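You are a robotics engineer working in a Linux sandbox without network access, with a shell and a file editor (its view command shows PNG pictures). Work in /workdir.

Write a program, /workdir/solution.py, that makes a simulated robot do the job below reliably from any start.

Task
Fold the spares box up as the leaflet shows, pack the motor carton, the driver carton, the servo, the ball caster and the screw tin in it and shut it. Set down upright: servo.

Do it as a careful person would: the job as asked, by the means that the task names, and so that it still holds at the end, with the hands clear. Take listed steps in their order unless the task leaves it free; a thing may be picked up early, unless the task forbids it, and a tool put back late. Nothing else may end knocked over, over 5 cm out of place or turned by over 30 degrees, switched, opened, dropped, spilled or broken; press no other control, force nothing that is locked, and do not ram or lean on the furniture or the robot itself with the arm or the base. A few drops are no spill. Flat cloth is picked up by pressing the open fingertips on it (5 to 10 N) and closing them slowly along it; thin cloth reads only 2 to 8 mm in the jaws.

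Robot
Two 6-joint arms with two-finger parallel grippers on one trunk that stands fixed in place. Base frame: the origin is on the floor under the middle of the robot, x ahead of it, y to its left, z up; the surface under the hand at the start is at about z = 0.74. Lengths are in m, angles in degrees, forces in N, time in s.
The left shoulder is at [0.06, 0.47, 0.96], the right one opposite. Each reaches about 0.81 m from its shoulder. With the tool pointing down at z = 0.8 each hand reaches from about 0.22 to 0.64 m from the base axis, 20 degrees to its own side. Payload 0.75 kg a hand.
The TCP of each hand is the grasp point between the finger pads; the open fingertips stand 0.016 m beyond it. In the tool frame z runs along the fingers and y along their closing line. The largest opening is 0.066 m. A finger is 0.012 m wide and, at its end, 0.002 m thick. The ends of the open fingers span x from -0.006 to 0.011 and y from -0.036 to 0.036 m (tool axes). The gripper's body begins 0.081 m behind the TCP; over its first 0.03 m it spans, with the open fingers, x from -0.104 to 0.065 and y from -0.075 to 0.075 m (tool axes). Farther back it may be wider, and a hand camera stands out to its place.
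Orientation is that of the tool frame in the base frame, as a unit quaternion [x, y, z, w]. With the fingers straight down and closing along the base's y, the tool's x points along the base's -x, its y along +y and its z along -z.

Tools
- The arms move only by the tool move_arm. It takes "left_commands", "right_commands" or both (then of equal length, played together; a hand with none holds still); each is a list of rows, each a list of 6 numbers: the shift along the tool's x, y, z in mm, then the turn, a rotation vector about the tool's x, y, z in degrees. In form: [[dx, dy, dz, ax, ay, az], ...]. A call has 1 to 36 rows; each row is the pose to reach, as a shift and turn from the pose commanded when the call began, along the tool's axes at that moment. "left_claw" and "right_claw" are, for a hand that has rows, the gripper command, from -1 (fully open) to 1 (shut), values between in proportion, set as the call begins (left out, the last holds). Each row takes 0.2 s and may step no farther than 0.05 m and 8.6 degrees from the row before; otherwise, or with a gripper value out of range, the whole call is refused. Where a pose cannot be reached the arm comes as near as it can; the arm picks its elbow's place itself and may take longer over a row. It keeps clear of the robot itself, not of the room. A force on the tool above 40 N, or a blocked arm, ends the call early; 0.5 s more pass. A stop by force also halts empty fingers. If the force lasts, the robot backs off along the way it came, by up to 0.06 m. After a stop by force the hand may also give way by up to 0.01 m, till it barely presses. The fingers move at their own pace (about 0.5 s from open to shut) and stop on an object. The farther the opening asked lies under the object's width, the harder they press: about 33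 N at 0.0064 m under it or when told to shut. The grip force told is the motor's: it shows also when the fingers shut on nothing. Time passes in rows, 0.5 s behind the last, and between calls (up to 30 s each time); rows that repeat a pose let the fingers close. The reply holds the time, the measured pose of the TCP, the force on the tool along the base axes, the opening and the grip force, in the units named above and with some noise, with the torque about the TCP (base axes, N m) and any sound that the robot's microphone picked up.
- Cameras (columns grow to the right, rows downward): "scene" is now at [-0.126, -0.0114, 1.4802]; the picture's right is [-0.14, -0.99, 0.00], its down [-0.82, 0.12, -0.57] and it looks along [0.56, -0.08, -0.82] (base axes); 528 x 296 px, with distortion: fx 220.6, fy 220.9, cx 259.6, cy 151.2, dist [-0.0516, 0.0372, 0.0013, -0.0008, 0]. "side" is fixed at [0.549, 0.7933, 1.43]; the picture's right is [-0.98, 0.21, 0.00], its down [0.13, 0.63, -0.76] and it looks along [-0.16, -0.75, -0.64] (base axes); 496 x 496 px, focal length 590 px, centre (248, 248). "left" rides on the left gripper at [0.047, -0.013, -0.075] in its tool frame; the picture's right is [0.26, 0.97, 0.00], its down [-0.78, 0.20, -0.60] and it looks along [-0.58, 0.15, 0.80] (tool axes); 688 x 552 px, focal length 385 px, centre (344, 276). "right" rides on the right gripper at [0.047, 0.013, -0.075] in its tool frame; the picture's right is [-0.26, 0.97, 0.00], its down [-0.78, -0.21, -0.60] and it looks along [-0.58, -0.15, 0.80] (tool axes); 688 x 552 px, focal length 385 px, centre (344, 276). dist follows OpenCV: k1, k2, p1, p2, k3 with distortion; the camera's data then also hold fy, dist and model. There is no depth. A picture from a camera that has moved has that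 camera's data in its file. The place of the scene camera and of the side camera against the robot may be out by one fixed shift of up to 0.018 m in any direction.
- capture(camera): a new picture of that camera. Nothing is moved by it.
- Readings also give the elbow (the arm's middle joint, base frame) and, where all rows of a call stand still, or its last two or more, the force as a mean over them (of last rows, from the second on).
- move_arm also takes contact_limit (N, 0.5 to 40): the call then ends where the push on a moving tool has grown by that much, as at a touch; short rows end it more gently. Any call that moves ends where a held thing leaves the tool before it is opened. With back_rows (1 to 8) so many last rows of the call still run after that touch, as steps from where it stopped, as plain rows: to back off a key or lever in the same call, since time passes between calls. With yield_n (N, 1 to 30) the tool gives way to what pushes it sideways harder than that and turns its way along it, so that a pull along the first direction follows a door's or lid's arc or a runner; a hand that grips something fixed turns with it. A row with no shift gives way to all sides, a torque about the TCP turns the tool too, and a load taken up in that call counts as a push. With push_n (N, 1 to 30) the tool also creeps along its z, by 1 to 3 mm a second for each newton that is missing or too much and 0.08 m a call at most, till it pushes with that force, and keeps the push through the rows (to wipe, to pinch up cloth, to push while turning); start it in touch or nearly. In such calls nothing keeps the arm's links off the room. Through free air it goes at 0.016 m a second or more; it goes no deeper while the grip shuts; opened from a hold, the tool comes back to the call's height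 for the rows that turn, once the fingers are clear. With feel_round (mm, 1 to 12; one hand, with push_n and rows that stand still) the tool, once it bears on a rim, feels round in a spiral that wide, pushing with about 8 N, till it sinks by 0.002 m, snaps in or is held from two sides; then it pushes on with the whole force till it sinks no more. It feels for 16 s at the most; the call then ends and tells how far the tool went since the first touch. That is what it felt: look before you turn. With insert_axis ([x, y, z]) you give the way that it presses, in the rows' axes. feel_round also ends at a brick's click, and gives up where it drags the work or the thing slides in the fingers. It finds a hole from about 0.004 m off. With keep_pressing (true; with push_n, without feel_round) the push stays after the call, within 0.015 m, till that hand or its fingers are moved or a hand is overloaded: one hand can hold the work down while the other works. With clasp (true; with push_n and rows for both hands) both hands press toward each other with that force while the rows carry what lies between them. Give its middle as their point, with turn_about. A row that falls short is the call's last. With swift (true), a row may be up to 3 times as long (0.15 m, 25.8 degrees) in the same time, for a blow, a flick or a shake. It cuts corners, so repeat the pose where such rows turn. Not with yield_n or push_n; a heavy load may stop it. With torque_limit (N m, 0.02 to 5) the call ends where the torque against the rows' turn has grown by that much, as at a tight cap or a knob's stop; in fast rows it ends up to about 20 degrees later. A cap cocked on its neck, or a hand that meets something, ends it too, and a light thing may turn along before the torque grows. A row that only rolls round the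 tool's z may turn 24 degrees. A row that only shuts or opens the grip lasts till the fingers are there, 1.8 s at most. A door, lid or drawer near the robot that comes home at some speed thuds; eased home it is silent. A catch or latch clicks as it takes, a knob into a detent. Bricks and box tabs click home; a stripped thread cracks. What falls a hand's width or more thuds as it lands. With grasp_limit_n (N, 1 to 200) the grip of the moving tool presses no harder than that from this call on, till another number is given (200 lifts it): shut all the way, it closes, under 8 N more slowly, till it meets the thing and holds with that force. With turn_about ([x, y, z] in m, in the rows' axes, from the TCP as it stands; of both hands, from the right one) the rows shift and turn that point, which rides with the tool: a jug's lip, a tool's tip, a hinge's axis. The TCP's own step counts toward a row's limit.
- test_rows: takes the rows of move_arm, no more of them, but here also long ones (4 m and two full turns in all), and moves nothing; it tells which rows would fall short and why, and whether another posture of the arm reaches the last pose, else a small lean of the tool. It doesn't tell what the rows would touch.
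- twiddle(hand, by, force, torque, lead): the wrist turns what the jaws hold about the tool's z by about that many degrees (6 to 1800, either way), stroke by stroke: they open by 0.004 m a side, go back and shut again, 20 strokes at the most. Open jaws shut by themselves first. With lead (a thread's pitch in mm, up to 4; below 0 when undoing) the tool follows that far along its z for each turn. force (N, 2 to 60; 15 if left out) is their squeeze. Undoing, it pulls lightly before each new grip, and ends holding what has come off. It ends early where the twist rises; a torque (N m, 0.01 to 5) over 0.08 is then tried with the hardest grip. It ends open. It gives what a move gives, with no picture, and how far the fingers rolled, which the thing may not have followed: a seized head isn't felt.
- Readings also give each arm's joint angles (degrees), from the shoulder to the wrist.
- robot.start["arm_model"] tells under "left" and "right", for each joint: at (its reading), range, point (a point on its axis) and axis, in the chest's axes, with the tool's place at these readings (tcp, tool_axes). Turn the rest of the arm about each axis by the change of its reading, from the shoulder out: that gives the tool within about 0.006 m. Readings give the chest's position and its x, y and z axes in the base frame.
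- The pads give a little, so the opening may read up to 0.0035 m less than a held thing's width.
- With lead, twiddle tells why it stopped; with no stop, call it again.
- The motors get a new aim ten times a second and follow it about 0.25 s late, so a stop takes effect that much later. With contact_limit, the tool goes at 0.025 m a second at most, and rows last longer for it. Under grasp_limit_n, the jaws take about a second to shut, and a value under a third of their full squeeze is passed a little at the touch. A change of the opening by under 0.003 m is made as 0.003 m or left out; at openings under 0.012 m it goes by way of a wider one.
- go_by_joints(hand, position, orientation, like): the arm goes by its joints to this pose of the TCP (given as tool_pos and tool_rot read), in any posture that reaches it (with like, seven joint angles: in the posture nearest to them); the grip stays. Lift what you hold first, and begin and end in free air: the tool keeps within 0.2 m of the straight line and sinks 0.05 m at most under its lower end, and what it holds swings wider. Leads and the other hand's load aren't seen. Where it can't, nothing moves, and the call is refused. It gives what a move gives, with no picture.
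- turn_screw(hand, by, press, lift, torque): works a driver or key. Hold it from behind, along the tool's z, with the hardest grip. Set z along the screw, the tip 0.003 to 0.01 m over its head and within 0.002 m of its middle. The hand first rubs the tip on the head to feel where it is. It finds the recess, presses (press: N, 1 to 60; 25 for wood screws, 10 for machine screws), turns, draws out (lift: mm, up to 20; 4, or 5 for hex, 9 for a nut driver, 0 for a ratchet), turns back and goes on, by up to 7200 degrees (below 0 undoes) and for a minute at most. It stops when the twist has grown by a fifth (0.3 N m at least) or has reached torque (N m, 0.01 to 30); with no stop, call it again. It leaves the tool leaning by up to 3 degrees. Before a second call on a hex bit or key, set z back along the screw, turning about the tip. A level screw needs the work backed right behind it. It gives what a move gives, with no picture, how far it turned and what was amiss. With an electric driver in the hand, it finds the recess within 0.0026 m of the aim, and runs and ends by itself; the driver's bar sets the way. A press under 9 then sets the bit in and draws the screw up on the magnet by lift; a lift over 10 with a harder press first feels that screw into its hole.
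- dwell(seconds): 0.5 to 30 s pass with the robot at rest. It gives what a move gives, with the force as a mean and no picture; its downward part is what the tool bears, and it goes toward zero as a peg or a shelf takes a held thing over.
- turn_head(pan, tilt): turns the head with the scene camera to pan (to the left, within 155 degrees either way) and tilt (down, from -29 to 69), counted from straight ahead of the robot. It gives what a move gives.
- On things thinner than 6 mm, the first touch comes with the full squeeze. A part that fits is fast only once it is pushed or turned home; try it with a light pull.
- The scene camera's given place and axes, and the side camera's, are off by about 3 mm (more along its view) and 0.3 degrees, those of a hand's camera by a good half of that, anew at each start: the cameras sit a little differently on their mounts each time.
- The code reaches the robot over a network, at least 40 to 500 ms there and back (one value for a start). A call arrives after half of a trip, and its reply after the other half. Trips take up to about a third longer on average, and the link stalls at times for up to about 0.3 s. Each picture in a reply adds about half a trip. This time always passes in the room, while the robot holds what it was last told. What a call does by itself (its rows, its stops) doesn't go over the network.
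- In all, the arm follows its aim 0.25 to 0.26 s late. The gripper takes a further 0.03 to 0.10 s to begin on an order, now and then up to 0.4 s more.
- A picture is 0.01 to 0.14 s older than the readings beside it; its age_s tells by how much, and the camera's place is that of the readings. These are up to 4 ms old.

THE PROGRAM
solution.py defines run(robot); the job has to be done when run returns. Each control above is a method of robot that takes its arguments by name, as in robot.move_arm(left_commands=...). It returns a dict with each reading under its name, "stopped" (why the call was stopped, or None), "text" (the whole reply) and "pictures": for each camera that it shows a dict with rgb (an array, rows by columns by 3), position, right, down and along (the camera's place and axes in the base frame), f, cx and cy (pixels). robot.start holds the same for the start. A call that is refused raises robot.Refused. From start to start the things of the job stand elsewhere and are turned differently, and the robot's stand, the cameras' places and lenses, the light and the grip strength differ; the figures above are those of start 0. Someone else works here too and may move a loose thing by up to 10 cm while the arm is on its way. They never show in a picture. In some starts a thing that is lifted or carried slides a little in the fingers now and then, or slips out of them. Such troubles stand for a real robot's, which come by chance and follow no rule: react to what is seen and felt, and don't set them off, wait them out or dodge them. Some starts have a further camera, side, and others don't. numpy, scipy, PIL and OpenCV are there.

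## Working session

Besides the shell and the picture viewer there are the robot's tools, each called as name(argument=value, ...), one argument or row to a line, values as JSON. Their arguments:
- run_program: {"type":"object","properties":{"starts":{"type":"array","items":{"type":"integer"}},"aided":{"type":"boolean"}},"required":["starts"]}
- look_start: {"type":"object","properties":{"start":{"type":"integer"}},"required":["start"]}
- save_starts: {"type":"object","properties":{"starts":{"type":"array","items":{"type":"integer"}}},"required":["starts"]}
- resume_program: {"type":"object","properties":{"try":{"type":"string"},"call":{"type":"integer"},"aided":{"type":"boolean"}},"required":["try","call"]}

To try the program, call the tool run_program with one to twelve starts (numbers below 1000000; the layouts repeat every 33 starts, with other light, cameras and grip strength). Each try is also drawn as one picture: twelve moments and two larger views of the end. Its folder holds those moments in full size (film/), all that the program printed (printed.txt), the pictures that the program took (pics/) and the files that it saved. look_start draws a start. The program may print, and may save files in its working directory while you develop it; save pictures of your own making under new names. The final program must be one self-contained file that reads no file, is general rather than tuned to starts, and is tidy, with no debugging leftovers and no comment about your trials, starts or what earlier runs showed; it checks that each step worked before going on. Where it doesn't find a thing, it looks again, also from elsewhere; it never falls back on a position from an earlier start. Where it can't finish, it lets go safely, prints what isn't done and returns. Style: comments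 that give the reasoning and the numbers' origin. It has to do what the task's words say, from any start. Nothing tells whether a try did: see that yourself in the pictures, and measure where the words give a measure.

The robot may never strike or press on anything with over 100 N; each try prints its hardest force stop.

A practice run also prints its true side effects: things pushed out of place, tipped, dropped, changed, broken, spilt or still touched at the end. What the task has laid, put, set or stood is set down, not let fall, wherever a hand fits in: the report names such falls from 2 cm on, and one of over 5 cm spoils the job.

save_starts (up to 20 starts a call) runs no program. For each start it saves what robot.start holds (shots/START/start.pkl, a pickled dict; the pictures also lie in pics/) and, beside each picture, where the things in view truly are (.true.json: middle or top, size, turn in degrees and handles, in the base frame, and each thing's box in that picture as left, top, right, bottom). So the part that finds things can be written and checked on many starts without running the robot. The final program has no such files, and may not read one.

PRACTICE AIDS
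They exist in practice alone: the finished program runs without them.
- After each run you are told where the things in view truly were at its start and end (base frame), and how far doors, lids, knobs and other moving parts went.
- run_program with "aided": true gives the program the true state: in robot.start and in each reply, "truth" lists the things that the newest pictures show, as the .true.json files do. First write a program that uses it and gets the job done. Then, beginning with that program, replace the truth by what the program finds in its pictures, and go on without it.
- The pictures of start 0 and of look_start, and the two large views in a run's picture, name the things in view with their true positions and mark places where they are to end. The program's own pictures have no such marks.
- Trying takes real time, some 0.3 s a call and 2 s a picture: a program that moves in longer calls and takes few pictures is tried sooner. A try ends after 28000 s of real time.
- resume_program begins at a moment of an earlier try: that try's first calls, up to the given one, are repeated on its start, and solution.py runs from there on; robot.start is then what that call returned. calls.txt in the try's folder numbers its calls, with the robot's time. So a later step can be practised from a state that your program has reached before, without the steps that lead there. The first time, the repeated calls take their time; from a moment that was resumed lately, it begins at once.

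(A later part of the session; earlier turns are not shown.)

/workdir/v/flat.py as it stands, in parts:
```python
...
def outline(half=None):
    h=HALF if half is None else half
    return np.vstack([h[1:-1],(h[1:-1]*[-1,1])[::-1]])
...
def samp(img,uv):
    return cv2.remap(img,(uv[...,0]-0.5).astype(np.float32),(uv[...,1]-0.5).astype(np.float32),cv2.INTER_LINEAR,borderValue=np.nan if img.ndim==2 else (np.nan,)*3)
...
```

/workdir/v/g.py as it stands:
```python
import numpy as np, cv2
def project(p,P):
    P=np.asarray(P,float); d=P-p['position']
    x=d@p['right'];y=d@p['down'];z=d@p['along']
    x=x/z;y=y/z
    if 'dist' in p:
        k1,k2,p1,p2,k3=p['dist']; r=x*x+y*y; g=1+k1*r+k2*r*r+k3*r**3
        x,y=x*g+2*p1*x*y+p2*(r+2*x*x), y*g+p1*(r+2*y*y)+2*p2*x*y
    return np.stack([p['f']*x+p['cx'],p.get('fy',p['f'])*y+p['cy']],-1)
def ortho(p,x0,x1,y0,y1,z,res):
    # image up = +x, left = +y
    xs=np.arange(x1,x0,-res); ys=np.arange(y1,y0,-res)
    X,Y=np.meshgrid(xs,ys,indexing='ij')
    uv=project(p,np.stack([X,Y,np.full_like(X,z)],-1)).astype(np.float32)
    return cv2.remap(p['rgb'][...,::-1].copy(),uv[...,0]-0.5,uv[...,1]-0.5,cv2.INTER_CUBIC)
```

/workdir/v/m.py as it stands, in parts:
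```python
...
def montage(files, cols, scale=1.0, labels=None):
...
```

```bash
cd /workdir; cat v/exp.py v/dev.py v/last.sh v/m.py
```

```text
from dev import *
from flat import true_box
SHORT={'front wall':'fw','wall top':'wt','inner wall':'iw','left side':'nS','right side':'fS','left front ear':'nFE','right front ear':'fFE','left back ear':'nBE','right back ear':'fBE','back wall':'bw','lid':'lid','lid flap':'flap','left lid wing':'nW','right lid wing':'fW'}
class Exp(Body):
    def __init__(s,robot):
        s.f=open('log.txt','w',buffering=1);s.n=0;s.truth=[];s.shots=[];s.rec=[]
        Body.__init__(s,robot)
        E=pickle.load(open('/workdir/v/err15.pkl','rb'))
        for h in HANDS: s.arms[h].errors=E[h]
        s.B=true_box(robot.start['truth'])
    def take(s,r):
        s.truth=r.get('truth',s.truth);s.n+=1
        for l in r['text'].split('\n'):
            if not l.startswith(('clock','left_','right_','chest','head pan','left joints allow','right joints allow','stops so far')): print('   #',l[:200],file=s.f)
        Body.take(s,r)
        s.rec.append({h:dict(q=a.q.copy(),cmd=a.command.copy(),F=np.array(r[h+'_contact_force']),M=np.array(r[h+'_moment']),mF=r.get(h+'_mean force'),stop=r.get('stopped')) for h,a in s.arms.items()})
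        return r
    def ang(s): return {SHORT[t['name'][11:]]:t['now'] for t in s.truth if 'now' in t and t['name'][11:] in SHORT}
    def log(s,tag,h=None):
        b=[t for t in s.truth if t['name']=='spares box'];o=''
        if b: b=b[0];o='box %s %s t%s'%(b['centre'],b['yaw'],b['tilt'])
        if h: a=s.arms[h];o+=' tip %s F %s w%.0f'%((apply(inv(s.B),apply(a.now,TIP))*1000).round(1),a.force.round(0),a.width*1000)
        print(s.n-1,tag,o,' '.join('%s=%.1f'%(k,v) for k,v in s.ang().items() if abs(v)>0.4),file=s.f)
    def cap(s,*cams):
        for c in cams:
            r=s.robot.capture(camera=c);s.n+=1;s.truth=r.get('truth',s.truth)
            s.shots.append(dict(cam=c,pic=r['pictures'][c],q={h:s.arms[h].q for h in HANDS},w={h:s.arms[h].width for h in HANDS},truth=s.truth))
    def rebox(s):
        b=[t for t in s.truth if t['name']=='spares box'][0];s.B=true_box(s.truth) if max(abs(v) for v in s.ang().values())<2 else pose(turn(UP,b['yaw']*DEG),b['centre'][:2]+[TABLE])
    def save(s): pickle.dump(s.shots,open('shots.pkl','wb'));pickle.dump(s.rec,open('rec.pkl','wb'))
    def at(s,p,along,closing,tip=TIP):
        R=tool_axes(s.B[:3,:3]@np.array(along,float),s.B[:3,:3]@np.array(closing,float))
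        return pose(R,apply(s.B,np.array(p)/1000)-R@tip)
    def park(s,h):
        a=s.arms[h];s.jump(h,pose(tool_axes([0.15,-0.15*a.side,-1],np.array([0.6*a.side,0.8,0])),[0.32,0.2*a.side,0.95]))
def lean(az,tilt):
    return np.array([np.cos(az*DEG)*np.sin(tilt*DEG),np.sin(az*DEG)*np.sin(tilt*DEG),-np.cos(tilt*DEG)])

def about(T,p,axis,ang):
    R=turn(unit(axis),ang); return pose(R,p-R@p)@T
def A(e): return ' '.join('%s=%.1f'%(k,v) for k,v in e.ang().items() if abs(v)>0.4)
def pinch(e,name,h,H,az,L,sgn,press=18,limit=12,rolls=(10,),n=5):
    a=e.arms[h]; d=np.array([np.cos(az*DEG),np.sin(az*DEG),0]); H=np.array(H,float)
    w=(L+12)/1000; tilt=2.2/(L+10)
    along=-UP*np.cos(tilt)-d*np.sin(tilt)
    tin=np.array([0.005,-sgn*w/2,0.016])
    Q=lambda z:e.at(H-8*d+[0,0,z],along,sgn*d,tip=tin)
    def lg(t):
        T=inv(e.B)@a.now; ww=a.width/2
        i=apply(T,[0.005,-sgn*ww,0.016])*1000-H; o=apply(T,[0.005,sgn*ww,0.016])*1000-H
        print(e.n-1,'%s %s in(%.1f,%.1f) out(%.1f,%.1f) tilt %.1f F%s w%.1f g%.1f'%(name,t,i@d,i[2],o@d,o[2],np.degrees(np.arctan2((o-i)[2],(o-i)@d)),a.force.round(),a.width*1000,e.reply[h+'_grip_force']),A(e),file=e.f)
    e.jump(h,Q(90))
    e.follow({h:[Q(14)]},claws={h:w},free=True,grasp_limit_n=200); e.settle(h,Q(10))
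    e.follow({h:[Q(3)]},step=0.004,push={h:-UP*4}); lg('down')
    e.grip(h,0,rows=6,grasp_limit_n=5); lg('shut')
    e.follow({h:[Q(3)]},step=0.004,push={h:-UP*press})
    e.grip(h,0,rows=3,grasp_limit_n=limit); lg('shut')
    ax=e.B[:3,:3]@np.cross(d,UP); p=apply(a.now,[0.005,-sgn*a.width/2,0.016]); T0=a.now; r0=0
    for r in rolls:
        e.follow({h:[about(T0,p,ax,x*DEG) for x in np.linspace(r0,r,n)[1:]]},step=0.004,push={h:-UP*press},hold=0); lg('roll%d'%r); r0=r
        if a.width<0.6*w: break
    return lg
def drag(e,h,p,target,yaw,closing=(1,0,0),ln=(0,0)):
    a=e.arms[h];e.rebox();P=lambda z:e.at([p[0],p[1],z],lean(*ln),closing)
    e.jump(h,P(80));e.follow({h:[P(12)]},claws={h:0.066},free=True,grasp_limit_n=200)
    e.follow({h:[P(3)]},step=0.004,push={h:-UP*5})
    B1=pose(turn(UP,yaw*DEG),[target[0],target[1],TABLE]);T=B1@inv(e.B)@P(3)
    e.follow({h:[T]},step=0.015,push={h:-UP*4},hold=2)
    e.follow({h:[shifted(a.now,UP*0.07)]});e.cap('scene');e.rebox();e.log('dragged')
def earlift(e,h,su,sv,roll=50):
    a=e.arms[h];L=52.7 if sv>0 else 58.8
    lg=pinch(e,'ear',h,[114*su,73.5*sv,0],90*sv,L,sv,rolls=(8,44),n=8,limit=8,press=14)
    e.follow({h:[shifted(a.now,UP*0.006)]},claws={h:0.066},grasp_limit_n=200)
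    e.follow({h:[shifted(a.now,UP*0.06)]}); lg('off'); e.cap('scene');e.rebox()
    Q=lambda z:e.at([115.5*su,(73.5+25)*sv,z],[0,0,-1],[1,0,0])
    e.jump(h,Q(70)); e.follow({h:[Q(15)]},claws={h:0.056},free=True); e.settle(h,Q(4.5))
    e.grip(h,0,rows=4,grasp_limit_n=200); e.log('shut',h)
    T0=a.now;ax=-su*e.B[:3,1];p=apply(e.B,[0.0915*su,0,0.0015])
    e.follow({h:[about(T0,p,ax,x*DEG) for x in np.linspace(0,roll,10)[1:]]},step=0.004,push={h:-UP*3}); e.log('rolled',h)
    e.follow({h:[about(T0,p,ax,x*DEG) for x in np.linspace(roll,0.42*roll,5)[1:]]},step=0.008);e.grip(h,0.056);e.follow({h:[shifted(a.now,-a.now[:3,2]*0.07)]});e.cap('scene');e.log('off')
import sys,pickle,glob
sys.path.insert(0,'/workdir/v')
for f in sorted(glob.glob('/workdir/src/[a-z]_*.py')): exec(compile(open(f).read(),f,'exec'))
np.set_printoptions(suppress=True,linewidth=200,precision=3)
d=$(ls -d /workdir/runs/* | tail -1); echo $d; cat $d/log.txt
import sys, cv2, numpy as np
def montage(files, cols, scale=1.0, labels=None):
    ims=[cv2.imread(f) if isinstance(f,str) else f for f in files]
    ims=[cv2.resize(i,None,fx=scale,fy=scale,interpolation=cv2.INTER_AREA if scale<1 else cv2.INTER_CUBIC) for i in ims]
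    h=max(i.shape[0] for i in ims); w=max(i.shape[1] for i in ims)
    rows=(len(ims)+cols-1)//cols
    out=np.zeros((rows*h,cols*w,3),np.uint8)
    for k,i in enumerate(ims):
        r,c=divmod(k,cols); out[r*h:r*h+i.shape[0],c*w:c*w+i.shape[1]]=i
        lab=labels[k] if labels else (files[k].split('/')[-1][:-4] if isinstance(files[k],str) else str(k))
        cv2.putText(out,str(lab),(c*w+3,r*h+14),cv2.FONT_HERSHEY_SIMPLEX,0.5,(0,255,255),1)
    return out
if __name__=='__main__':
    out,cols,scale=sys.argv[1],int(sys.argv[2]),float(sys.argv[3])
    cv2.imwrite(out,montage(sys.argv[4:],cols,scale))
```

View /workdir/start0/pics/000_side.png

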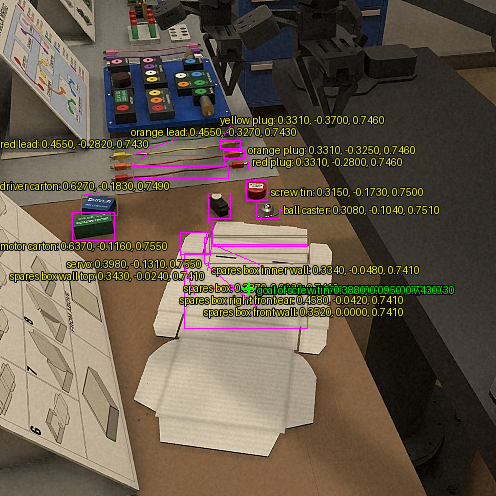

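View /workdir/start0/pics/000_scene.png

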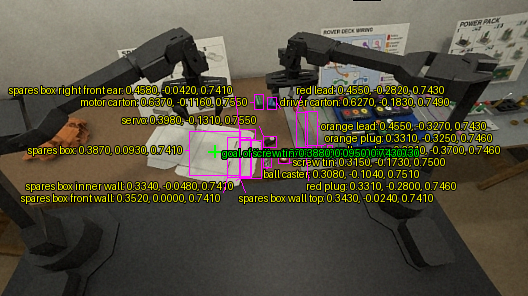

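```bash
cd /workdir; cat v/flat.py; sh v/last.sh; ls runs/025_start15 runs/025_start15/pics; ls pics | head -30; cat shots/15/pics/*scene.true.json | head -c 5000
```

```text
import numpy as np, cv2
from scipy.spatial.transform import Rotation as Rot
from g import project
HALF=np.array([(0,-171.7),(33,-171.7),(35,-175),(67,-175),(69,-171.7),(87.3,-171.7),(89.9,-128.5),(90,-122.5),(95.7,-122.5),(95.7,-132.3),(125.5,-132.3),(136,-112.3),(136,-74.3),(137.5,-74.3),(137.5,74.3),(135.7,74.3),(135.7,106),(125.7,126.2),(95.2,126.2),(88.2,128),(95,129.8),(103,135),(110,143),(117,154),(124.7,167.5),(124.7,243.8),(88.2,258),(88.2,265.3),(82.7,265.3),(70.7,302),(0,302)],float)/1000
def outline(half=None):
    h=HALF if half is None else half
    return np.vstack([h[1:-1],(h[1:-1]*[-1,1])[::-1]])
def samples(poly,step=0.004):
    P=[];N=[];I=[]
    for i,(a,b) in enumerate(zip(poly,np.roll(poly,-1,0))):
        L=np.linalg.norm(b-a)
        if L<0.008: continue
        n=int(L/step); t=(b-a)/L
        for s in np.linspace(0.002,L-0.002,max(n,2)):
            P.append(a+t*s);N.append([t[1],-t[0]]);I.append(i)
    return np.array(P),np.array(N),np.array(I)
def T_of(p):
    T=np.eye(4);R=np.stack([p['right'],p['down'],p['along']],1);u,_,vt=np.linalg.svd(R);T[:3,:3]=u@vt;T[:3,3]=p['position'];return T
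def with_T(p,T):
    q=dict(p);q['right'],q['down'],q['along']=T[:3,0],T[:3,1],T[:3,2];q['position']=T[:3,3];return q
def box_T(x,y,yaw,z=0.74):
    T=np.eye(4);T[:3,:3]=Rot.from_euler('z',yaw,degrees=True).as_matrix();T[:3,3]=x,y,z;return T
def samp(img,uv):
    return cv2.remap(img,(uv[...,0]-0.5).astype(np.float32),(uv[...,1]-0.5).astype(np.float32),cv2.INTER_LINEAR,borderValue=np.nan if img.ndim==2 else (np.nan,)*3)
def fit(p,T,ranges=(45,30,20,12,8,5,3,3),th=0.0026,prior=(0.01,0.06),poly=None):
    """T: camera in the box frame"""
    P,N,I=samples(outline() if poly is None else poly)
    img=np.log(cv2.GaussianBlur(p['rgb'].astype(np.float32),(0,0),0.8)+8)
    lin=cv2.GaussianBlur(p['rgb'].astype(np.float32),(0,0),0.7)
    T0=T.copy()
    for rg in ranges:
        facing=((T[:2,3]-P)*N).sum(1)>0
        z=np.where(facing,th*0.5,th)
        P3=np.c_[P,z];N3=np.c_[N,0*z]
        q=with_T(p,T);uv=project(q,P3);t=project(q,P3+1e-3*np.c_[-N[:,1],N[:,0],0*z])-uv
        n=np.c_[t[:,1],-t[:,0]];n/=np.linalg.norm(n,axis=1)[:,None]
        n*=np.sign((n*(project(q,P3+1e-3*N3)-uv)).sum(1))[:,None]
        s=np.arange(-rg-3,rg+3.01,0.5)
        pr=samp(lin,uv[:,None]+n[:,None]*s[None,:,None])
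        b=pr[...,2]
        g=(b[:,4:-8]-b[:,8:-4]); inn=pr[:,:-12];out=pr[:,12:]
        chroma=lambda c:np.log((c[...,0]+5)/(c[...,2]+5))
        ok=(chroma(out)-chroma(inn)>0.15)&(out[...,0]>0.3*inn[...,0])&(inn[...,2]>1.4*out[...,2])
        g=np.nan_to_num(g); gs=np.where(ok,g,0)
        k=gs.argmax(1);ar=np.arange(len(k));good=(gs[ar,k]>12)&(k>0)&(k<g.shape[1]-1)&((P3-T[:3,3])@T[:3,2]>0.03)
        k=np.clip(k,1,g.shape[1]-2);a,c,d=g[ar,k-1],g[ar,k],g[ar,k+1]
        off=s[6:-6][k]+0.5*np.clip(0.5*(a-d)/np.minimum(a-2*c+d,-1e-6),-1,1)
        tgt=(uv+n*off[:,None])[good];nn=n[good];PP=P3[good]
        if good.sum()<10: return T,0,9,None
        for it in range(4):
            def res(x):
                D=np.eye(4);D[:3,:3]=Rot.from_rotvec(x[3:]).as_matrix();D[:3,3]=x[:3];T2=T@D
                E=np.linalg.inv(T0)@T2
                return np.r_[((project(with_T(p,T2),PP)-tgt)*nn).sum(1),np.r_[E[:3,3]/prior[0],Rot.from_matrix(E[:3,:3]).as_rotvec()/prior[1]]*max(1,rg/2)],T2
            r,_=res(np.zeros(6));J=np.stack([(res(e*1e-5)[0]-r)/1e-5 for e in np.eye(6)],1)
            sc=max(0.6,rg/4);w=1/(1+(r/sc)**2);w[-6:]=1
            H=J.T@(J*w[:,None]);x=-np.linalg.solve(H,J.T@(w*r));r,T=res(x)
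    r=r[:-6]
    return T,int((abs(r)<1.2).sum()),float(np.median(abs(r))),dict(nn=nn,I=I[good],r=r,tgt=tgt,cov=np.linalg.inv(H),P=PP)
def ortho_box(p,T,res=0.0003,z=0.0026,u=(-0.145,0.145),v=(-0.185,0.31)):
    U,V=np.meshgrid(np.arange(u[1],u[0],-res),np.arange(v[1],v[0],-res),indexing='ij')
    return samp(p['rgb'].astype(np.float32),project(with_T(p,T),np.stack([U,V,U*0+z],-1)))
def true_box(things):
    """least squares on the listed pivots, better than the rounded yaw"""
    piv={'inner wall':(0,-.1285),'wall top':(0,-.1215),'front wall':(0,-.0765),'back wall':(0,.0765),'lid':(0,.1217),'lid flap':(0,.265),'left side':(-.0915,0),'right side':(.0915,0)}
    A=[];B=[]
    for t in things:
        n=t['name']
        if n=='spares box': A.append((0,0));B.append(t['centre'][:2]);yaw=t['yaw']
        elif n[11:] in piv: A.append(piv[n[11:]]);B.append(t['pivot'][:2])
    A=np.array(A);B=np.array(B);a=A-A.mean(0);b=B-B.mean(0)
    if np.ptp(A,axis=0).max()>0.1: yaw=np.degrees(np.arctan2((a[:,0]*b[:,1]-a[:,1]*b[:,0]).sum(),(a*b).sum()))
    c=B.mean(0)-Rot.from_euler('z',yaw,degrees=True).apply(np.r_[A.mean(0),0])[:2]
    return box_T(*c,yaw)
/workdir/runs/025_start15
4 start box [0.398, 0.004, 0.741] 11.0 t0 
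10 dragged box [0.464, 0.119, 0.741] 0.0 t0 fS=0.5 nS=0.5 nBE=0.5
15 ear down in(-9.5,2.9) out(56.3,0.3) tilt -2.3 F[-6.  5. 10.] w65.8 g0.1 nBE=0.5
16 ear shut in(-8.3,3.1) out(52.8,0.5) tilt -2.4 F[-7.  6. 10.] w61.2 g5.7 
18 ear shut in(-8.2,2.8) out(53.1,0.4) tilt -2.2 F[ 11. -11.  16.] w61.4 g6.0 nBE=0.6
19 ear roll8 in(-8.1,3.0) out(52.3,9.2) tilt 5.8 F[-7.  7. 17.] w60.7 g9.1 nBE=10.2
20 ear roll44 in(-7.9,4.1) out(34.8,40.5) tilt 40.5 F[-7. 12. 21.] w56.1 g5.5 nBE=50.5
22 ear off in(-9.7,60.6) out(40.2,103.8) tilt 40.9 F[  7. -10.  -2.] w66.0 g0.1 nBE=20.8
27 shut box [0.463, 0.118, 0.742] 1.0 t0 tip [-114.9   97.9    4.7] F [ 1. -1. -0.] w38 nBE=20.5
28 rolled box [0.463, 0.116, 0.741] 0.0 t0 tip [-102.6   97.5   21.4] F [-14.   6.   9.] w38 nBE=19.8 nS=51.5
32 off box [0.466, 0.115, 0.742] 0.0 t0 nBE=19.1 nS=21.4
36 pin box [0.467, 0.116, 0.741] 0.0 t0 tip [ -9.2 -56.7   6.3] F [-17. -18.  20.] w0 nBE=19.1 nS=21.4
38 to100 box [0.467, 0.116, 0.741] 0.0 t0 tip [-92.3  59.6  36.1] F [-6.  4. -1.] w0 nBE=19.1 nS=91.1
39 back box [0.467, 0.116, 0.741] 0.0 t0 tip [-145.4   59.1    6.2] F [-2.  2. -1.] w0 nBE=19.1 nS=46.2
40 to100 box [0.468, 0.117, 0.741] 0.0 t0 tip [-91.4  59.4  36.8] F [-6.  4.  1.] w0 nBE=19.1 nS=91.7
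41 held1 box [0.469, 0.117, 0.741] 0.0 t0 tip [-90.3  59.   37.6] F [-4.  2. -0.] w0 nBE=19.1 nS=91.4
42 back box [0.469, 0.117, 0.741] 0.0 t0 tip [-145.7   58.1    6.5] F [-2.  3. -0.] w0 nS=53.1 nBE=19.1
43 to100 box [0.469, 0.117, 0.741] 0.0 t0 tip [-91.5  59.6  36.7] F [-4.  0.  0.] w0 nBE=19.1 nS=89.3
45 held2 box [0.47, 0.118, 0.741] -1.0 t0 tip [-90.6  60.   36.6] F [-2.  1.  0.] w0 nBE=19.1 nS=89.1
46 back box [0.47, 0.118, 0.741] -1.0 t0 tip [-146.    58.7    6. ] F [-1.  2. -3.] w0 nS=53.1 nBE=19.1
47 to100 box [0.47, 0.118, 0.741] -1.0 t0 tip [-91.3  59.4  37.2] F [-2. -0.  0.] w0 nBE=19.1 nS=88.0
55 held8 box [0.471, 0.117, 0.741] -1.0 t0 tip [-90.   60.   37.2] F [-2.  0. -1.] w0 nBE=19.1 nS=87.2
56 back box [0.471, 0.117, 0.741] -1.0 t0 tip [-144.5   57.9    7.2] F [-0. -1.  1.] w0 nS=53.1 nBE=19.1
57 to150 box [0.472, 0.117, 0.741] -2.0 t0 tip [-67.1  54.2  21.2] F [-5. -4.  3.] w0 fw=1.0 nS=135.8 nBE=-2.0 wt=1.1 nFE=-2.6 fFE=1.4 fS=1.2
58 back box [0.472, 0.117, 0.741] -1.0 t0 tip [-144.9   57.9    8.2] F [-2.  4.  2.] w0 fw=1.0 wt=1.1 nS=70.8 nBE=8.7 nFE=-1.3 fFE=1.4 fS=1.2
   # stopped in row 26 (left hand): the force on the tool passed its limit at 40 N (the readings are from after the stop); the commanded pose is now the measured one
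59 to170 box [0.472, 0.117, 0.741] -2.0 t0 tip [-59.9  56.7  20. ] F [-3.  3.  4.] w0 fw=0.9 nBE=-27.9 nS=146.0 wt=1.1 nFE=-27.1 fFE=1.3 fS=0.9
60 back box [0.472, 0.117, 0.741] -1.0 t0 tip [-141.4   54.5   13.2] F [-1.  0. -1.] w0 fw=0.9 wt=1.1 nS=78.9 nBE=-3.1 nFE=-9.4 fFE=1.3 fS=0.8
61 to190 box [0.473, 0.115, 0.741] -1.0 t0 tip [-52.   51.3  25.2] F [-8.  4. 19.] w0 fw=0.6 nS=146.1 nBE=-23.0 wt=1.1 nFE=-22.9 fFE=1.2 fS=0.8
63 back box [0.473, 0.115, 0.741] 0.0 t0 tip [-141.5   54.2   14.1] F [ 0. -1. -1.] w0 fw=0.6 wt=1.1 nBE=-4.3 nS=83.8 nFE=-11.6 fFE=1.2 fS=0.8
64 to190 box [0.474, 0.114, 0.741] 0.0 t0 tip [-52.2  52.6  24.9] F [-8.  6. 14.] w0 nBE=-20.7 nS=146.3 wt=1.0 nFE=-21.5 fFE=1.1 fS=0.8
66 held2 box [0.474, 0.113, 0.741] 0.0 t0 tip [-50.9  51.7  22.8] F [-3.  1.  8.] w0 nBE=-43.3 nS=150.1 wt=1.0 nFE=-43.1 fFE=1.0 fS=0.7
68 back box [0.474, 0.113, 0.741] 0.0 t0 tip [-141.    54.8   13.9] F [-1.  2.  1.] w0 wt=1.0 nBE=-19.9 nS=89.7 nFE=-22.5 fFE=1.0 fS=0.7
69 later box [0.474, 0.113, 0.741] 0.0 t0 wt=0.9 nBE=-19.9 nS=89.7 nFE=-22.5 fFE=1.0 fS=0.7
runs/025_start15:
calls.txt
film
film.png
log.txt
pics
printed.txt
rec.pkl
shots.pkl
solution.py

runs/025_start15/pics:
000_left.json
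000_left.png
000_right.json
000_right.png
000_scene.json
000_scene.png
000_side.json
000_side.png
005_scene.json
005_scene.png
013_scene.json
013_scene.png
030_scene.json
030_scene.png
041_scene.json
041_scene.png
087_side.json
087_side.png
094_side.json
094_side.png
{"time_s": 0.0, "things": [{"name": "spares box", "centre": [0.398, 0.004, 0.741], "size": [0.183, 0.153, 0.003], "yaw": 11.0, "tilt": 0, "foot_top_z": [0.74, 0.743], "box": [188, 168, 239, 217]}, {"name": "motor carton", "centre": [0.591, -0.226, 0.755], "size": [0.07, 0.03, 0.03], "yaw": -20.0, "tilt": 0, "foot_top_z": [0.74, 0.77], "box": [250, 137, 256, 151]}, {"name": "spares box inside", "top": [0.398, 0.006, 0.743], "size": [0.156, 0.116], "yaw": 11.0}, {"name": "driver carton", "centre": [0.447, -0.222, 0.749], "size": [0.055, 0.042, 0.018], "yaw": -128.0, "tilt": 0, "foot_top_z": [0.74, 0.758], "box": [254, 161, 269, 173]}, {"name": "servo", "centre": [0.388, -0.228, 0.755], "size": [0.054, 0.02, 0.031], "yaw": -94.0, "tilt": 0, "foot_top_z": [0.74, 0.771], "box": [260, 172, 274, 181]}, {"name": "ball caster", "centre": [0.555, -0.151, 0.751], "size": [0.046, 0.026, 0.022], "yaw": -4.0, "tilt": 0, "foot_top_z": [0.74, 0.762], "box": [237, 151, 243, 159]}, {"name": "screw tin", "centre": [0.309, -0.207, 0.75], "size": [0.042, 0.042, 0.02], "yaw": -152.0, "tilt": 0, "foot_top_z": [0.74, 0.76], "box": [263, 188, 274, 200]}, {"name": "spares box back wall", "centre": [0.38, 0.102, 0.741], "moves": "turns", "axis": [0.98, 0.19, 0.0], "pivot": [0.384, 0.08, 0.741], "now": -0.0, "shut_open": [90.0, 0.0], "box": [177, 181, 202, 223]}, {"name": "spares box left side", "centre": [0.286, -0.017, 0.741], "moves": "turns", "axis": [-0.19, 0.98, 0.0], "pivot": [0.309, -0.012, 0.741], "now": 0.0, "shut_open": [90.0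, 0.0], "box": [203, 201, 244, 227]}, {"name": "spares box left back ear", "centre": [0.268, 0.08, 0.741], "handles": [[0.274, 0.101, 0.741]], "moves": "turns", "axis": [0.98, 0.19, 0.0], "pivot": [0.272, 0.055, 0.741], "now": 0.0, "shut_open": [90.0, 0.0], "box": [189, 218, 206, 231]}, {"name": "spares box front wall", "centre": [0.417, -0.093, 0.741], "moves": "turns", "axis": [-0.98, -0.19, 0.0], "pivot": [0.413, -0.071, 0.741], "now": -0.0, "shut_open": [90.0, 0.0], "box": [222, 164, 250, 201]}, {"name": "spares box right side", "centre": [0.511, 0.026, 0.741], "moves": "turns", "axis": [0.19, -0.98, 0.0], "pivot": [0.488, 0.021, 0.741], "now": 0.0, "shut_open": [90.0, 0.0], "box": [186, 161, 220, 181]}, {"name": "spares box left front ear", "centre": [0.305, -0.117, 0.741], "handles": [[0.318, -0.137, 0.741]], "moves": "turns", "axis": [-0.98, -0.19, 0.0], "pivot": [0.299, -0.089, 0.741], "now": -0.0, "shut_open": [90.0, 0.0], "box": [239, 195, 255, 209]}, {"name": "spares box lid", "centre": [0.363, 0.194, 0.741], "moves": "turns", "axis": [0.98, 0.19, 0.0], "pivot": [0.376, 0.124, 0.741], "now": 0.0, "shut_open": [90.0, 0.0], "box": [142, 186, 190, 241]}, {"name": "spares box right back ear", "centre": [0.492, 0.123, 0.741], "handles": [[0.485, 0.14, 0.741]], "moves": "turns", "axis": [0.98, 0.19, 0.0], "pivot": [0.498, 0.098, 0.741], "now": 0.0, "shut_open": [90.0, 0.0], "box": [175, 174, 189, 185]}, {"name": "spares box wall top", "centre": [0.422, -0.119, 0.741], "moves": "turns", "axis": [-0.98, -0.19, 0.0], "pivot": [0.421, -0.115, 0.741], "now": -0.0, "shut_open": [90.0, 0.0], "box": [232, 164, 250, 195]}]}
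```

```bash
cd /workdir; cat v/g.py; cat > v/lay.py <<'E'
import sys,json,glob,pickle; sys.path.insert(0,'/workdir/v')
from flat import *
from m import montage
res=0.003
X,Y=np.meshgrid(np.arange(0.80,0.15,-res),np.arange(0.62,-0.42,-res),indexing='ij')
px=lambda P:np.c_[(0.62-P[:,1])/res,(0.80-P[:,0])/res]
ims=[];H={}
for s in range(33):
    st=pickle.load(open(f'shots/{s}/start.pkl','rb'));p=st['pictures'].get('side',st['pictures']['scene'])
    im=np.nan_to_num(samp(p['rgb'].astype(np.float32),project(p,np.stack([X,Y,X*0+.74],-1)))).astype(np.uint8)[...,::-1].copy()
    th={}
    for f in glob.glob(f'shots/{s}/pics/*.true.json'):
        for t in json.load(open(f))['things']: th[t['name']]=t
    for n,t in th.items():
        if 'handles' in t: H[n]=1
    o=outline()+[0.42,0.15]
    cv2.polylines(im,[px(o).astype(np.int32)],True,(0,255,0),1)
    ims.append(im)
    print(s,'side' in st['pictures'],th['spares box']['centre'][:2],th['spares box']['yaw'],' '.join('%s(%.2f,%.2f)'%(n[:3] if n!='screw tin' else 'tin',*th[n]['centre'][:2]) for n in ('motor carton','driver carton','servo','ball caster','screw tin') if n in th))
print(H.keys())
cv2.imwrite('pics/lay.png',montage(ims[:30],5,1.0))
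E
python3 v/lay.py
```

```text
import numpy as np, cv2
def project(p,P):
    P=np.asarray(P,float); d=P-p['position']
    x=d@p['right'];y=d@p['down'];z=d@p['along']
    x=x/z;y=y/z
    if 'dist' in p:
        k1,k2,p1,p2,k3=p['dist']; r=x*x+y*y; g=1+k1*r+k2*r*r+k3*r**3
        x,y=x*g+2*p1*x*y+p2*(r+2*x*x), y*g+p1*(r+2*y*y)+2*p2*x*y
    return np.stack([p['f']*x+p['cx'],p.get('fy',p['f'])*y+p['cy']],-1)
def ortho(p,x0,x1,y0,y1,z,res):
    # image up = +x, left = +y
    xs=np.arange(x1,x0,-res); ys=np.arange(y1,y0,-res)
    X,Y=np.meshgrid(xs,ys,indexing='ij')
    uv=project(p,np.stack([X,Y,np.full_like(X,z)],-1)).astype(np.float32)
    return cv2.remap(p['rgb'][...,::-1].copy(),uv[...,0]-0.5,uv[...,1]-0.5,cv2.INTER_CUBIC)
0 True [0.387, 0.093] -21.0 mot(0.64,-0.12) dri(0.63,-0.18) ser(0.40,-0.13) bal(0.31,-0.10) tin(0.32,-0.17)
1 True [0.421, 0.02] -11.0 mot(0.69,-0.23) dri(0.58,-0.26) ser(0.50,-0.24) bal(0.38,-0.22) tin(0.28,-0.21)
2 True [0.472, 0.051] 7.0 mot(0.59,-0.20) dri(0.70,-0.17) ser(0.52,-0.18) bal(0.36,-0.18) tin(0.31,-0.07)
3 True [0.398, 0.08] 22.0 mot(0.65,-0.15) dri(0.49,-0.17) ser(0.31,-0.10) bal(0.37,-0.15) tin(0.30,-0.17)
4 True [0.455, 0.121] -3.0 mot(0.69,-0.19) dri(0.46,-0.13) ser(0.54,-0.20) bal(0.31,-0.09) tin(0.30,-0.19)
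5 True [0.438, 0.201] -5.0 mot(0.55,-0.03) dri(0.54,-0.12) ser(0.29,-0.11) bal(0.40,-0.02) tin(0.47,-0.10)
6 True [0.413, 0.133] 13.0 mot(0.44,-0.14) dri(0.60,-0.15) ser(0.32,-0.12) bal(0.70,-0.17) tin(0.29,-0.20)
7 True [0.404, 0.131] -7.0 mot(0.58,-0.12) dri(0.51,-0.13) ser(0.43,-0.10) bal(0.28,-0.04) tin(0.33,-0.10)
8 True [0.459, 0.132] -3.0 mot(0.62,-0.09) dri(0.51,-0.13) ser(0.29,-0.09) bal(0.43,-0.14) tin(0.27,0.04)
9 True [0.405, 0.204] -1.0 mot(0.57,-0.12) dri(0.55,-0.04) ser(0.46,-0.11) bal(0.41,-0.01) tin(0.31,-0.06)
10 True [0.433, 0.094] 27.0 mot(0.65,-0.14) dri(0.53,-0.16) ser(0.31,-0.22) bal(0.28,-0.07) tin(0.37,-0.15)
11 True [0.389, 0.207] 28.0 mot(0.49,-0.10) dri(0.59,-0.08) ser(0.44,-0.01) bal(0.36,-0.05) tin(0.28,0.03)
12 True [0.467, 0.108] 6.0 mot(0.35,-0.15) dri(0.51,-0.13) ser(0.59,-0.14) bal(0.31,-0.22) tin(0.31,-0.06)
13 True [0.447, 0.121] -12.0 mot(0.63,-0.10) dri(0.53,-0.16) ser(0.46,-0.13) bal(0.39,-0.17) tin(0.29,-0.06)
14 True [0.445, 0.058] -1.0 mot(0.65,-0.13) dri(0.52,-0.17) ser(0.44,-0.21) bal(0.39,-0.16) tin(0.29,-0.17)
15 True [0.398, 0.004] 11.0 mot(0.59,-0.23) dri(0.45,-0.22) ser(0.39,-0.23) bal(0.56,-0.15) tin(0.31,-0.21)
16 True [0.384, 0.081] -4.0 mot(0.39,-0.27) dri(0.44,-0.17) ser(0.56,-0.19) bal(0.37,-0.21) tin(0.33,-0.14)
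17 True [0.392, 0.031] -25.0 mot(0.64,-0.26) dri(0.55,-0.16) ser(0.30,-0.14) bal(0.29,-0.23) tin(0.37,-0.25)
18 True [0.361, 0.179] -15.0 mot(0.62,-0.04) dri(0.50,-0.17) ser(0.48,-0.04) bal(0.35,-0.12) tin(0.27,-0.06)
19 True [0.426, 0.165] 8.0 mot(0.58,-0.09) dri(0.47,-0.18) ser(0.41,-0.07) bal(0.35,-0.12) tin(0.27,-0.06)
20 True [0.472, 0.04] -3.0 mot(0.56,-0.17) dri(0.67,-0.19) ser(0.44,-0.19) bal(0.37,-0.19) tin(0.30,-0.18)
21 True [0.366, 0.163] -14.0 mot(0.49,-0.14) dri(0.54,-0.03) ser(0.46,-0.06) bal(0.37,-0.09) tin(0.29,-0.09)
22 True [0.424, 0.088] 15.0 mot(0.49,-0.15) dri(0.65,-0.16) ser(0.57,-0.14) bal(0.39,-0.18) tin(0.31,-0.14)
23 True [0.367, 0.147] -21.0 mot(0.54,-0.05) dri(0.46,-0.10) ser(0.59,-0.12) bal(0.28,-0.14) tin(0.29,-0.07)
24 True [0.39, 0.084] 20.0 mot(0.49,-0.17) dri(0.38,-0.15) ser(0.61,-0.18) bal(0.37,-0.23) tin(0.28,-0.18)
25 True [0.391, 0.063] -27.0 mot(0.59,-0.23) dri(0.31,-0.24) ser(0.55,-0.14) bal(0.51,-0.23) tin(0.35,-0.16)
26 True [0.434, 0.098] 0.0 mot(0.63,-0.10) dri(0.49,-0.13) ser(0.38,-0.16) bal(0.29,-0.20) tin(0.32,-0.11)
27 True [0.473, 0.14] -6.0 mot(0.63,-0.12) dri(0.49,-0.08) ser(0.46,-0.16) bal(0.28,-0.18) tin(0.36,-0.15)
28 True [0.441, 0.067] 1.0 mot(0.57,-0.21) dri(0.66,-0.21) ser(0.45,-0.25) bal(0.46,-0.18) tin(0.32,-0.14)
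29 True [0.437, 0.299] 24.0 mot(0.53,-0.03) dri(0.38,-0.13) ser(0.55,0.06) bal(0.27,0.00) tin(0.40,-0.01)
30 True [0.416, -0.039] 6.0 mot(0.56,-0.27) dri(0.46,-0.28) ser(0.66,-0.17) bal(0.66,-0.26) tin(0.30,-0.25)
31 True [0.383, 0.235] 16.0 mot(0.55,-0.06) dri(0.40,-0.01) ser(0.29,-0.13) bal(0.28,-0.00) tin(0.38,-0.10)
32 True [0.447, 0.084] -22.0 mot(0.63,-0.18) dri(0.61,-0.08) ser(0.36,-0.12) bal(0.47,-0.19) tin(0.37,-0.19)
dict_keys(['spares box inner wall', 'spares box right front ear', 'spares box left back ear', 'spares box left front ear', 'spares box right back ear', 'spares box left lid wing', 'spares box right lid wing'])
```

View /workdir/pics/lay.png

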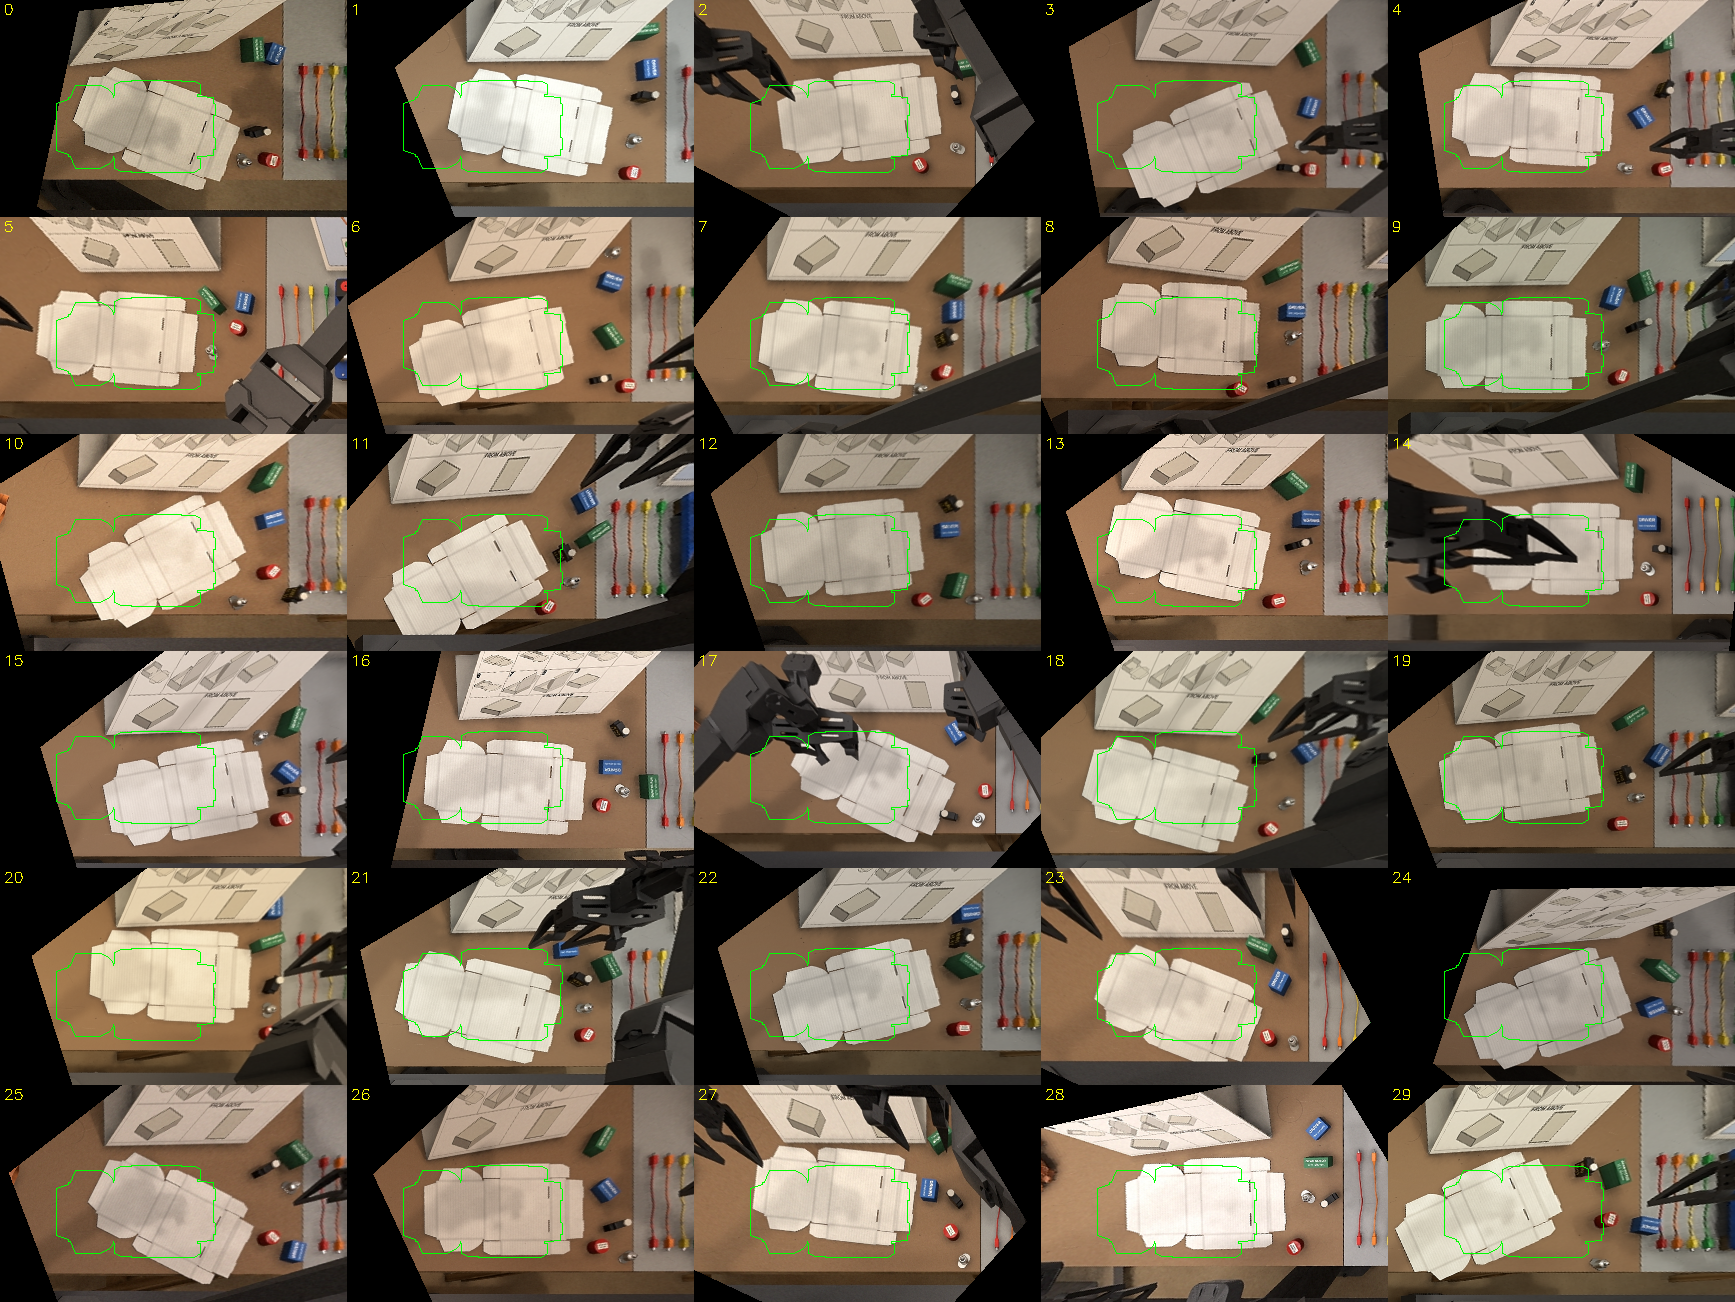

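```bash
cd /workdir
python3 v/m.py pics/t.png 2 1.3 runs/025_start15/pics/087_side.png runs/025_start15/pics/013_scene.png; cat runs/025_start15/printed.txt | tail -5; cat runs/025_start15/pics/087_side.json; cat runs/025_start15/pics/013_scene.json; python3 -c "
import pickle
s=pickle.load(open('shots/15/start.pkl','rb'));print(s['arm_model']['left'])"
```

```text
stopped: stopped in row 26 (left hand): the force on the tool passed its limit at 40 N (the readings are from after the stop); the commanded pose is now the measured one
{"position": [0.1489, 0.6837, 1.3484], "right": [-0.9571, -0.2898, 0.0], "down": [-0.1828, 0.6034, -0.7762], "along": [0.225, -0.7429, -0.6305], "f": 504.4, "cx": 248.0, "cy": 248.0, "age_s": 0.033}{"position": [-0.141, 0.0308, 1.4714], "right": [0.423, -0.9061, 0.0], "down": [-0.7999, -0.3734, -0.4699], "along": [0.4258, 0.1988, -0.8827], "f": 213.8, "cx": 259.6, "cy": 151.2, "fy": 214.1, "dist": [-0.0516, 0.0372, 0.0013, -0.0008, 0], "model": "radial", "age_s": 0.035}{'at': [56.46, 39.79, 0.0, 40.38, 0.07, 100.68, 56.33], 'range': [[-175.0, 175.0], [-104.0, 70.0], [0.0, 0.0], [2.0, 178.0], [-175.0, 175.0], [-105.0, 126.0], [-175.0, 175.0]], 'point': [[0.06, 0.47, -0.0481], [0.06, 0.47, 0.0], [0.06, 0.47, 0.0], [0.1914, 0.2718, 0.1924], [0.3003, 0.1076, 0.2266], [0.3547, 0.0255, 0.2436], [0.3538, 0.0267, 0.1389]], 'axis': [[0.0, 0.0, -1.0], [0.8335, 0.5526, 0.0], [0.0, 0.0, 0.0], [0.8335, 0.5526, 0.0], [-0.5445, 0.8212, -0.1707], [0.8336, 0.5524, -0.0011], [0.0092, -0.0118, 0.9999]], 'slides': [False, False, False, False, False, False, False], 'tcp': [0.353, 0.0278, 0.0439], 'tool_axes': [[-1.0, 0.0016, 0.0084], [0.0017, 0.9999, 0.0118], [-0.0084, 0.0118, -0.9999]]}
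```

View /workdir/pics/t.png

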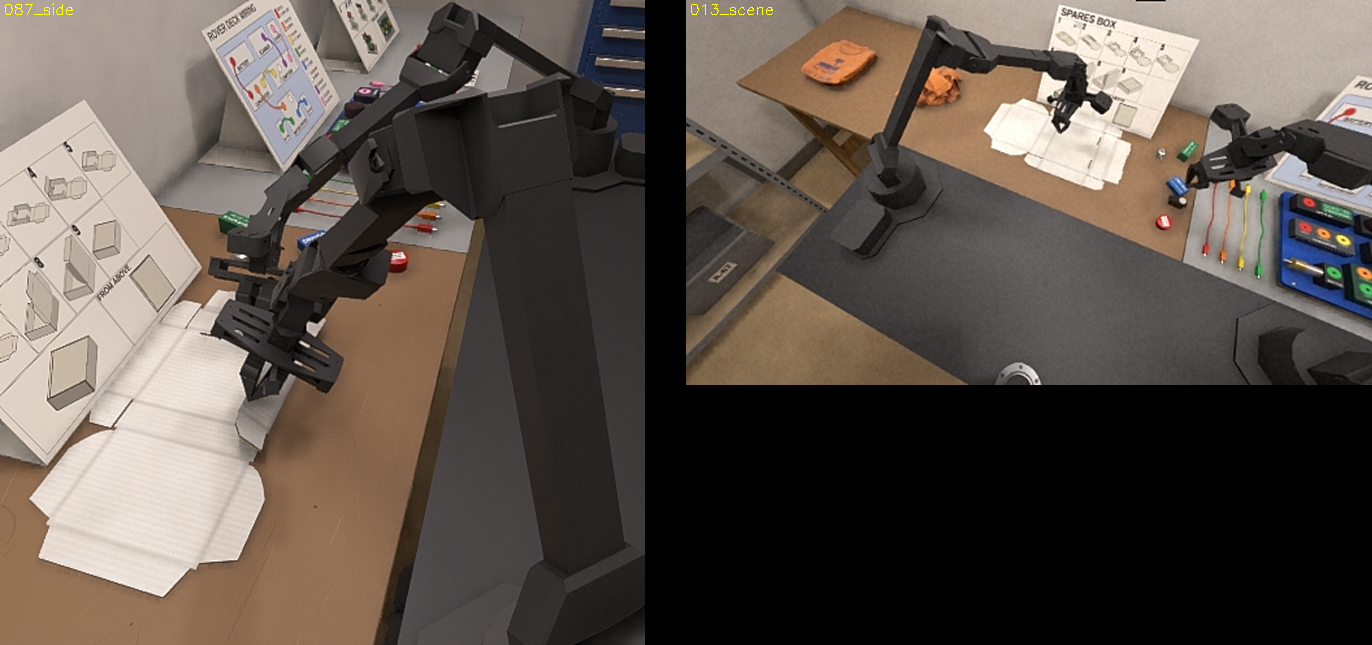

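```bash
cd /workdir; cat > /tmp/t.py <<'E'
import sys,json; sys.path.insert(0,'/workdir/v')
import numpy as np,cv2
from g import project
from scipy.optimize import least_squares
L=lambda f:{k:np.array(v) for k,v in json.load(open('runs/025_start15/pics/'+f)).items() if k!='model'}
a,b=L('087_side.json'),L('013_scene.json')
for n,pa,pb in (('br',(203,272),(1150-686,138)),('tr',(85,100),(1199-686,39))):
    r=least_squares(lambda P:np.r_[project(a,P)-np.array(pa)/1.3,project(b,P)-np.array(pb)/1.3],[0.6,0,0.8]);print(n,r.x.round(3),r.fun.round(1))
for n,pa in (('bl',(45,465)),('br',(203,272)),('ear',(90,425))):
    r=least_squares(lambda P:project(a,np.r_[P,0.74])-np.array(pa)/1.3,[0.6,0]);print(n,r.x.round(3))
E
python3 /tmp/t.py; python3 - <<'E'
import sys,json,glob,pickle; sys.path.insert(0,'/workdir/v')
from flat import *
from m import montage
res=0.002
X,Y=np.meshgrid(np.arange(0.72,0.50,-res),np.arange(0.50,-0.2,-res),indexing='ij')
ims=[]
for s in (0,9,11,15,18,21,23,24,28,31):
    st=pickle.load(open(f'/workdir/shots/{s}/start.pkl','rb'));p=st['pictures']['side']
    im=np.nan_to_num(samp(p['rgb'].astype(np.float32),project(p,np.stack([X,Y,X*0+.74],-1)))).astype(np.uint8)[...,::-1].copy()
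    for x in (0.55,0.6,0.65): im[int((0.72-x)/res),::3]=(0,255,0)
    ims.append(im)
cv2.imwrite('/workdir/pics/t.png',montage(ims,3,1.0,[str(i) for i in (0,9,11,15,18,21,23,24,28,31)]))
E
```

```text
br [ 0.588 -0.098  0.744] [-0.4 -0.5 -0.6  1. ]
tr [ 0.737 -0.098  1.008] [-0.1 -0.3 -0.1  0.5]
bl [0.598 0.311]
br [ 0.589 -0.101]
ear [0.582 0.242]
```

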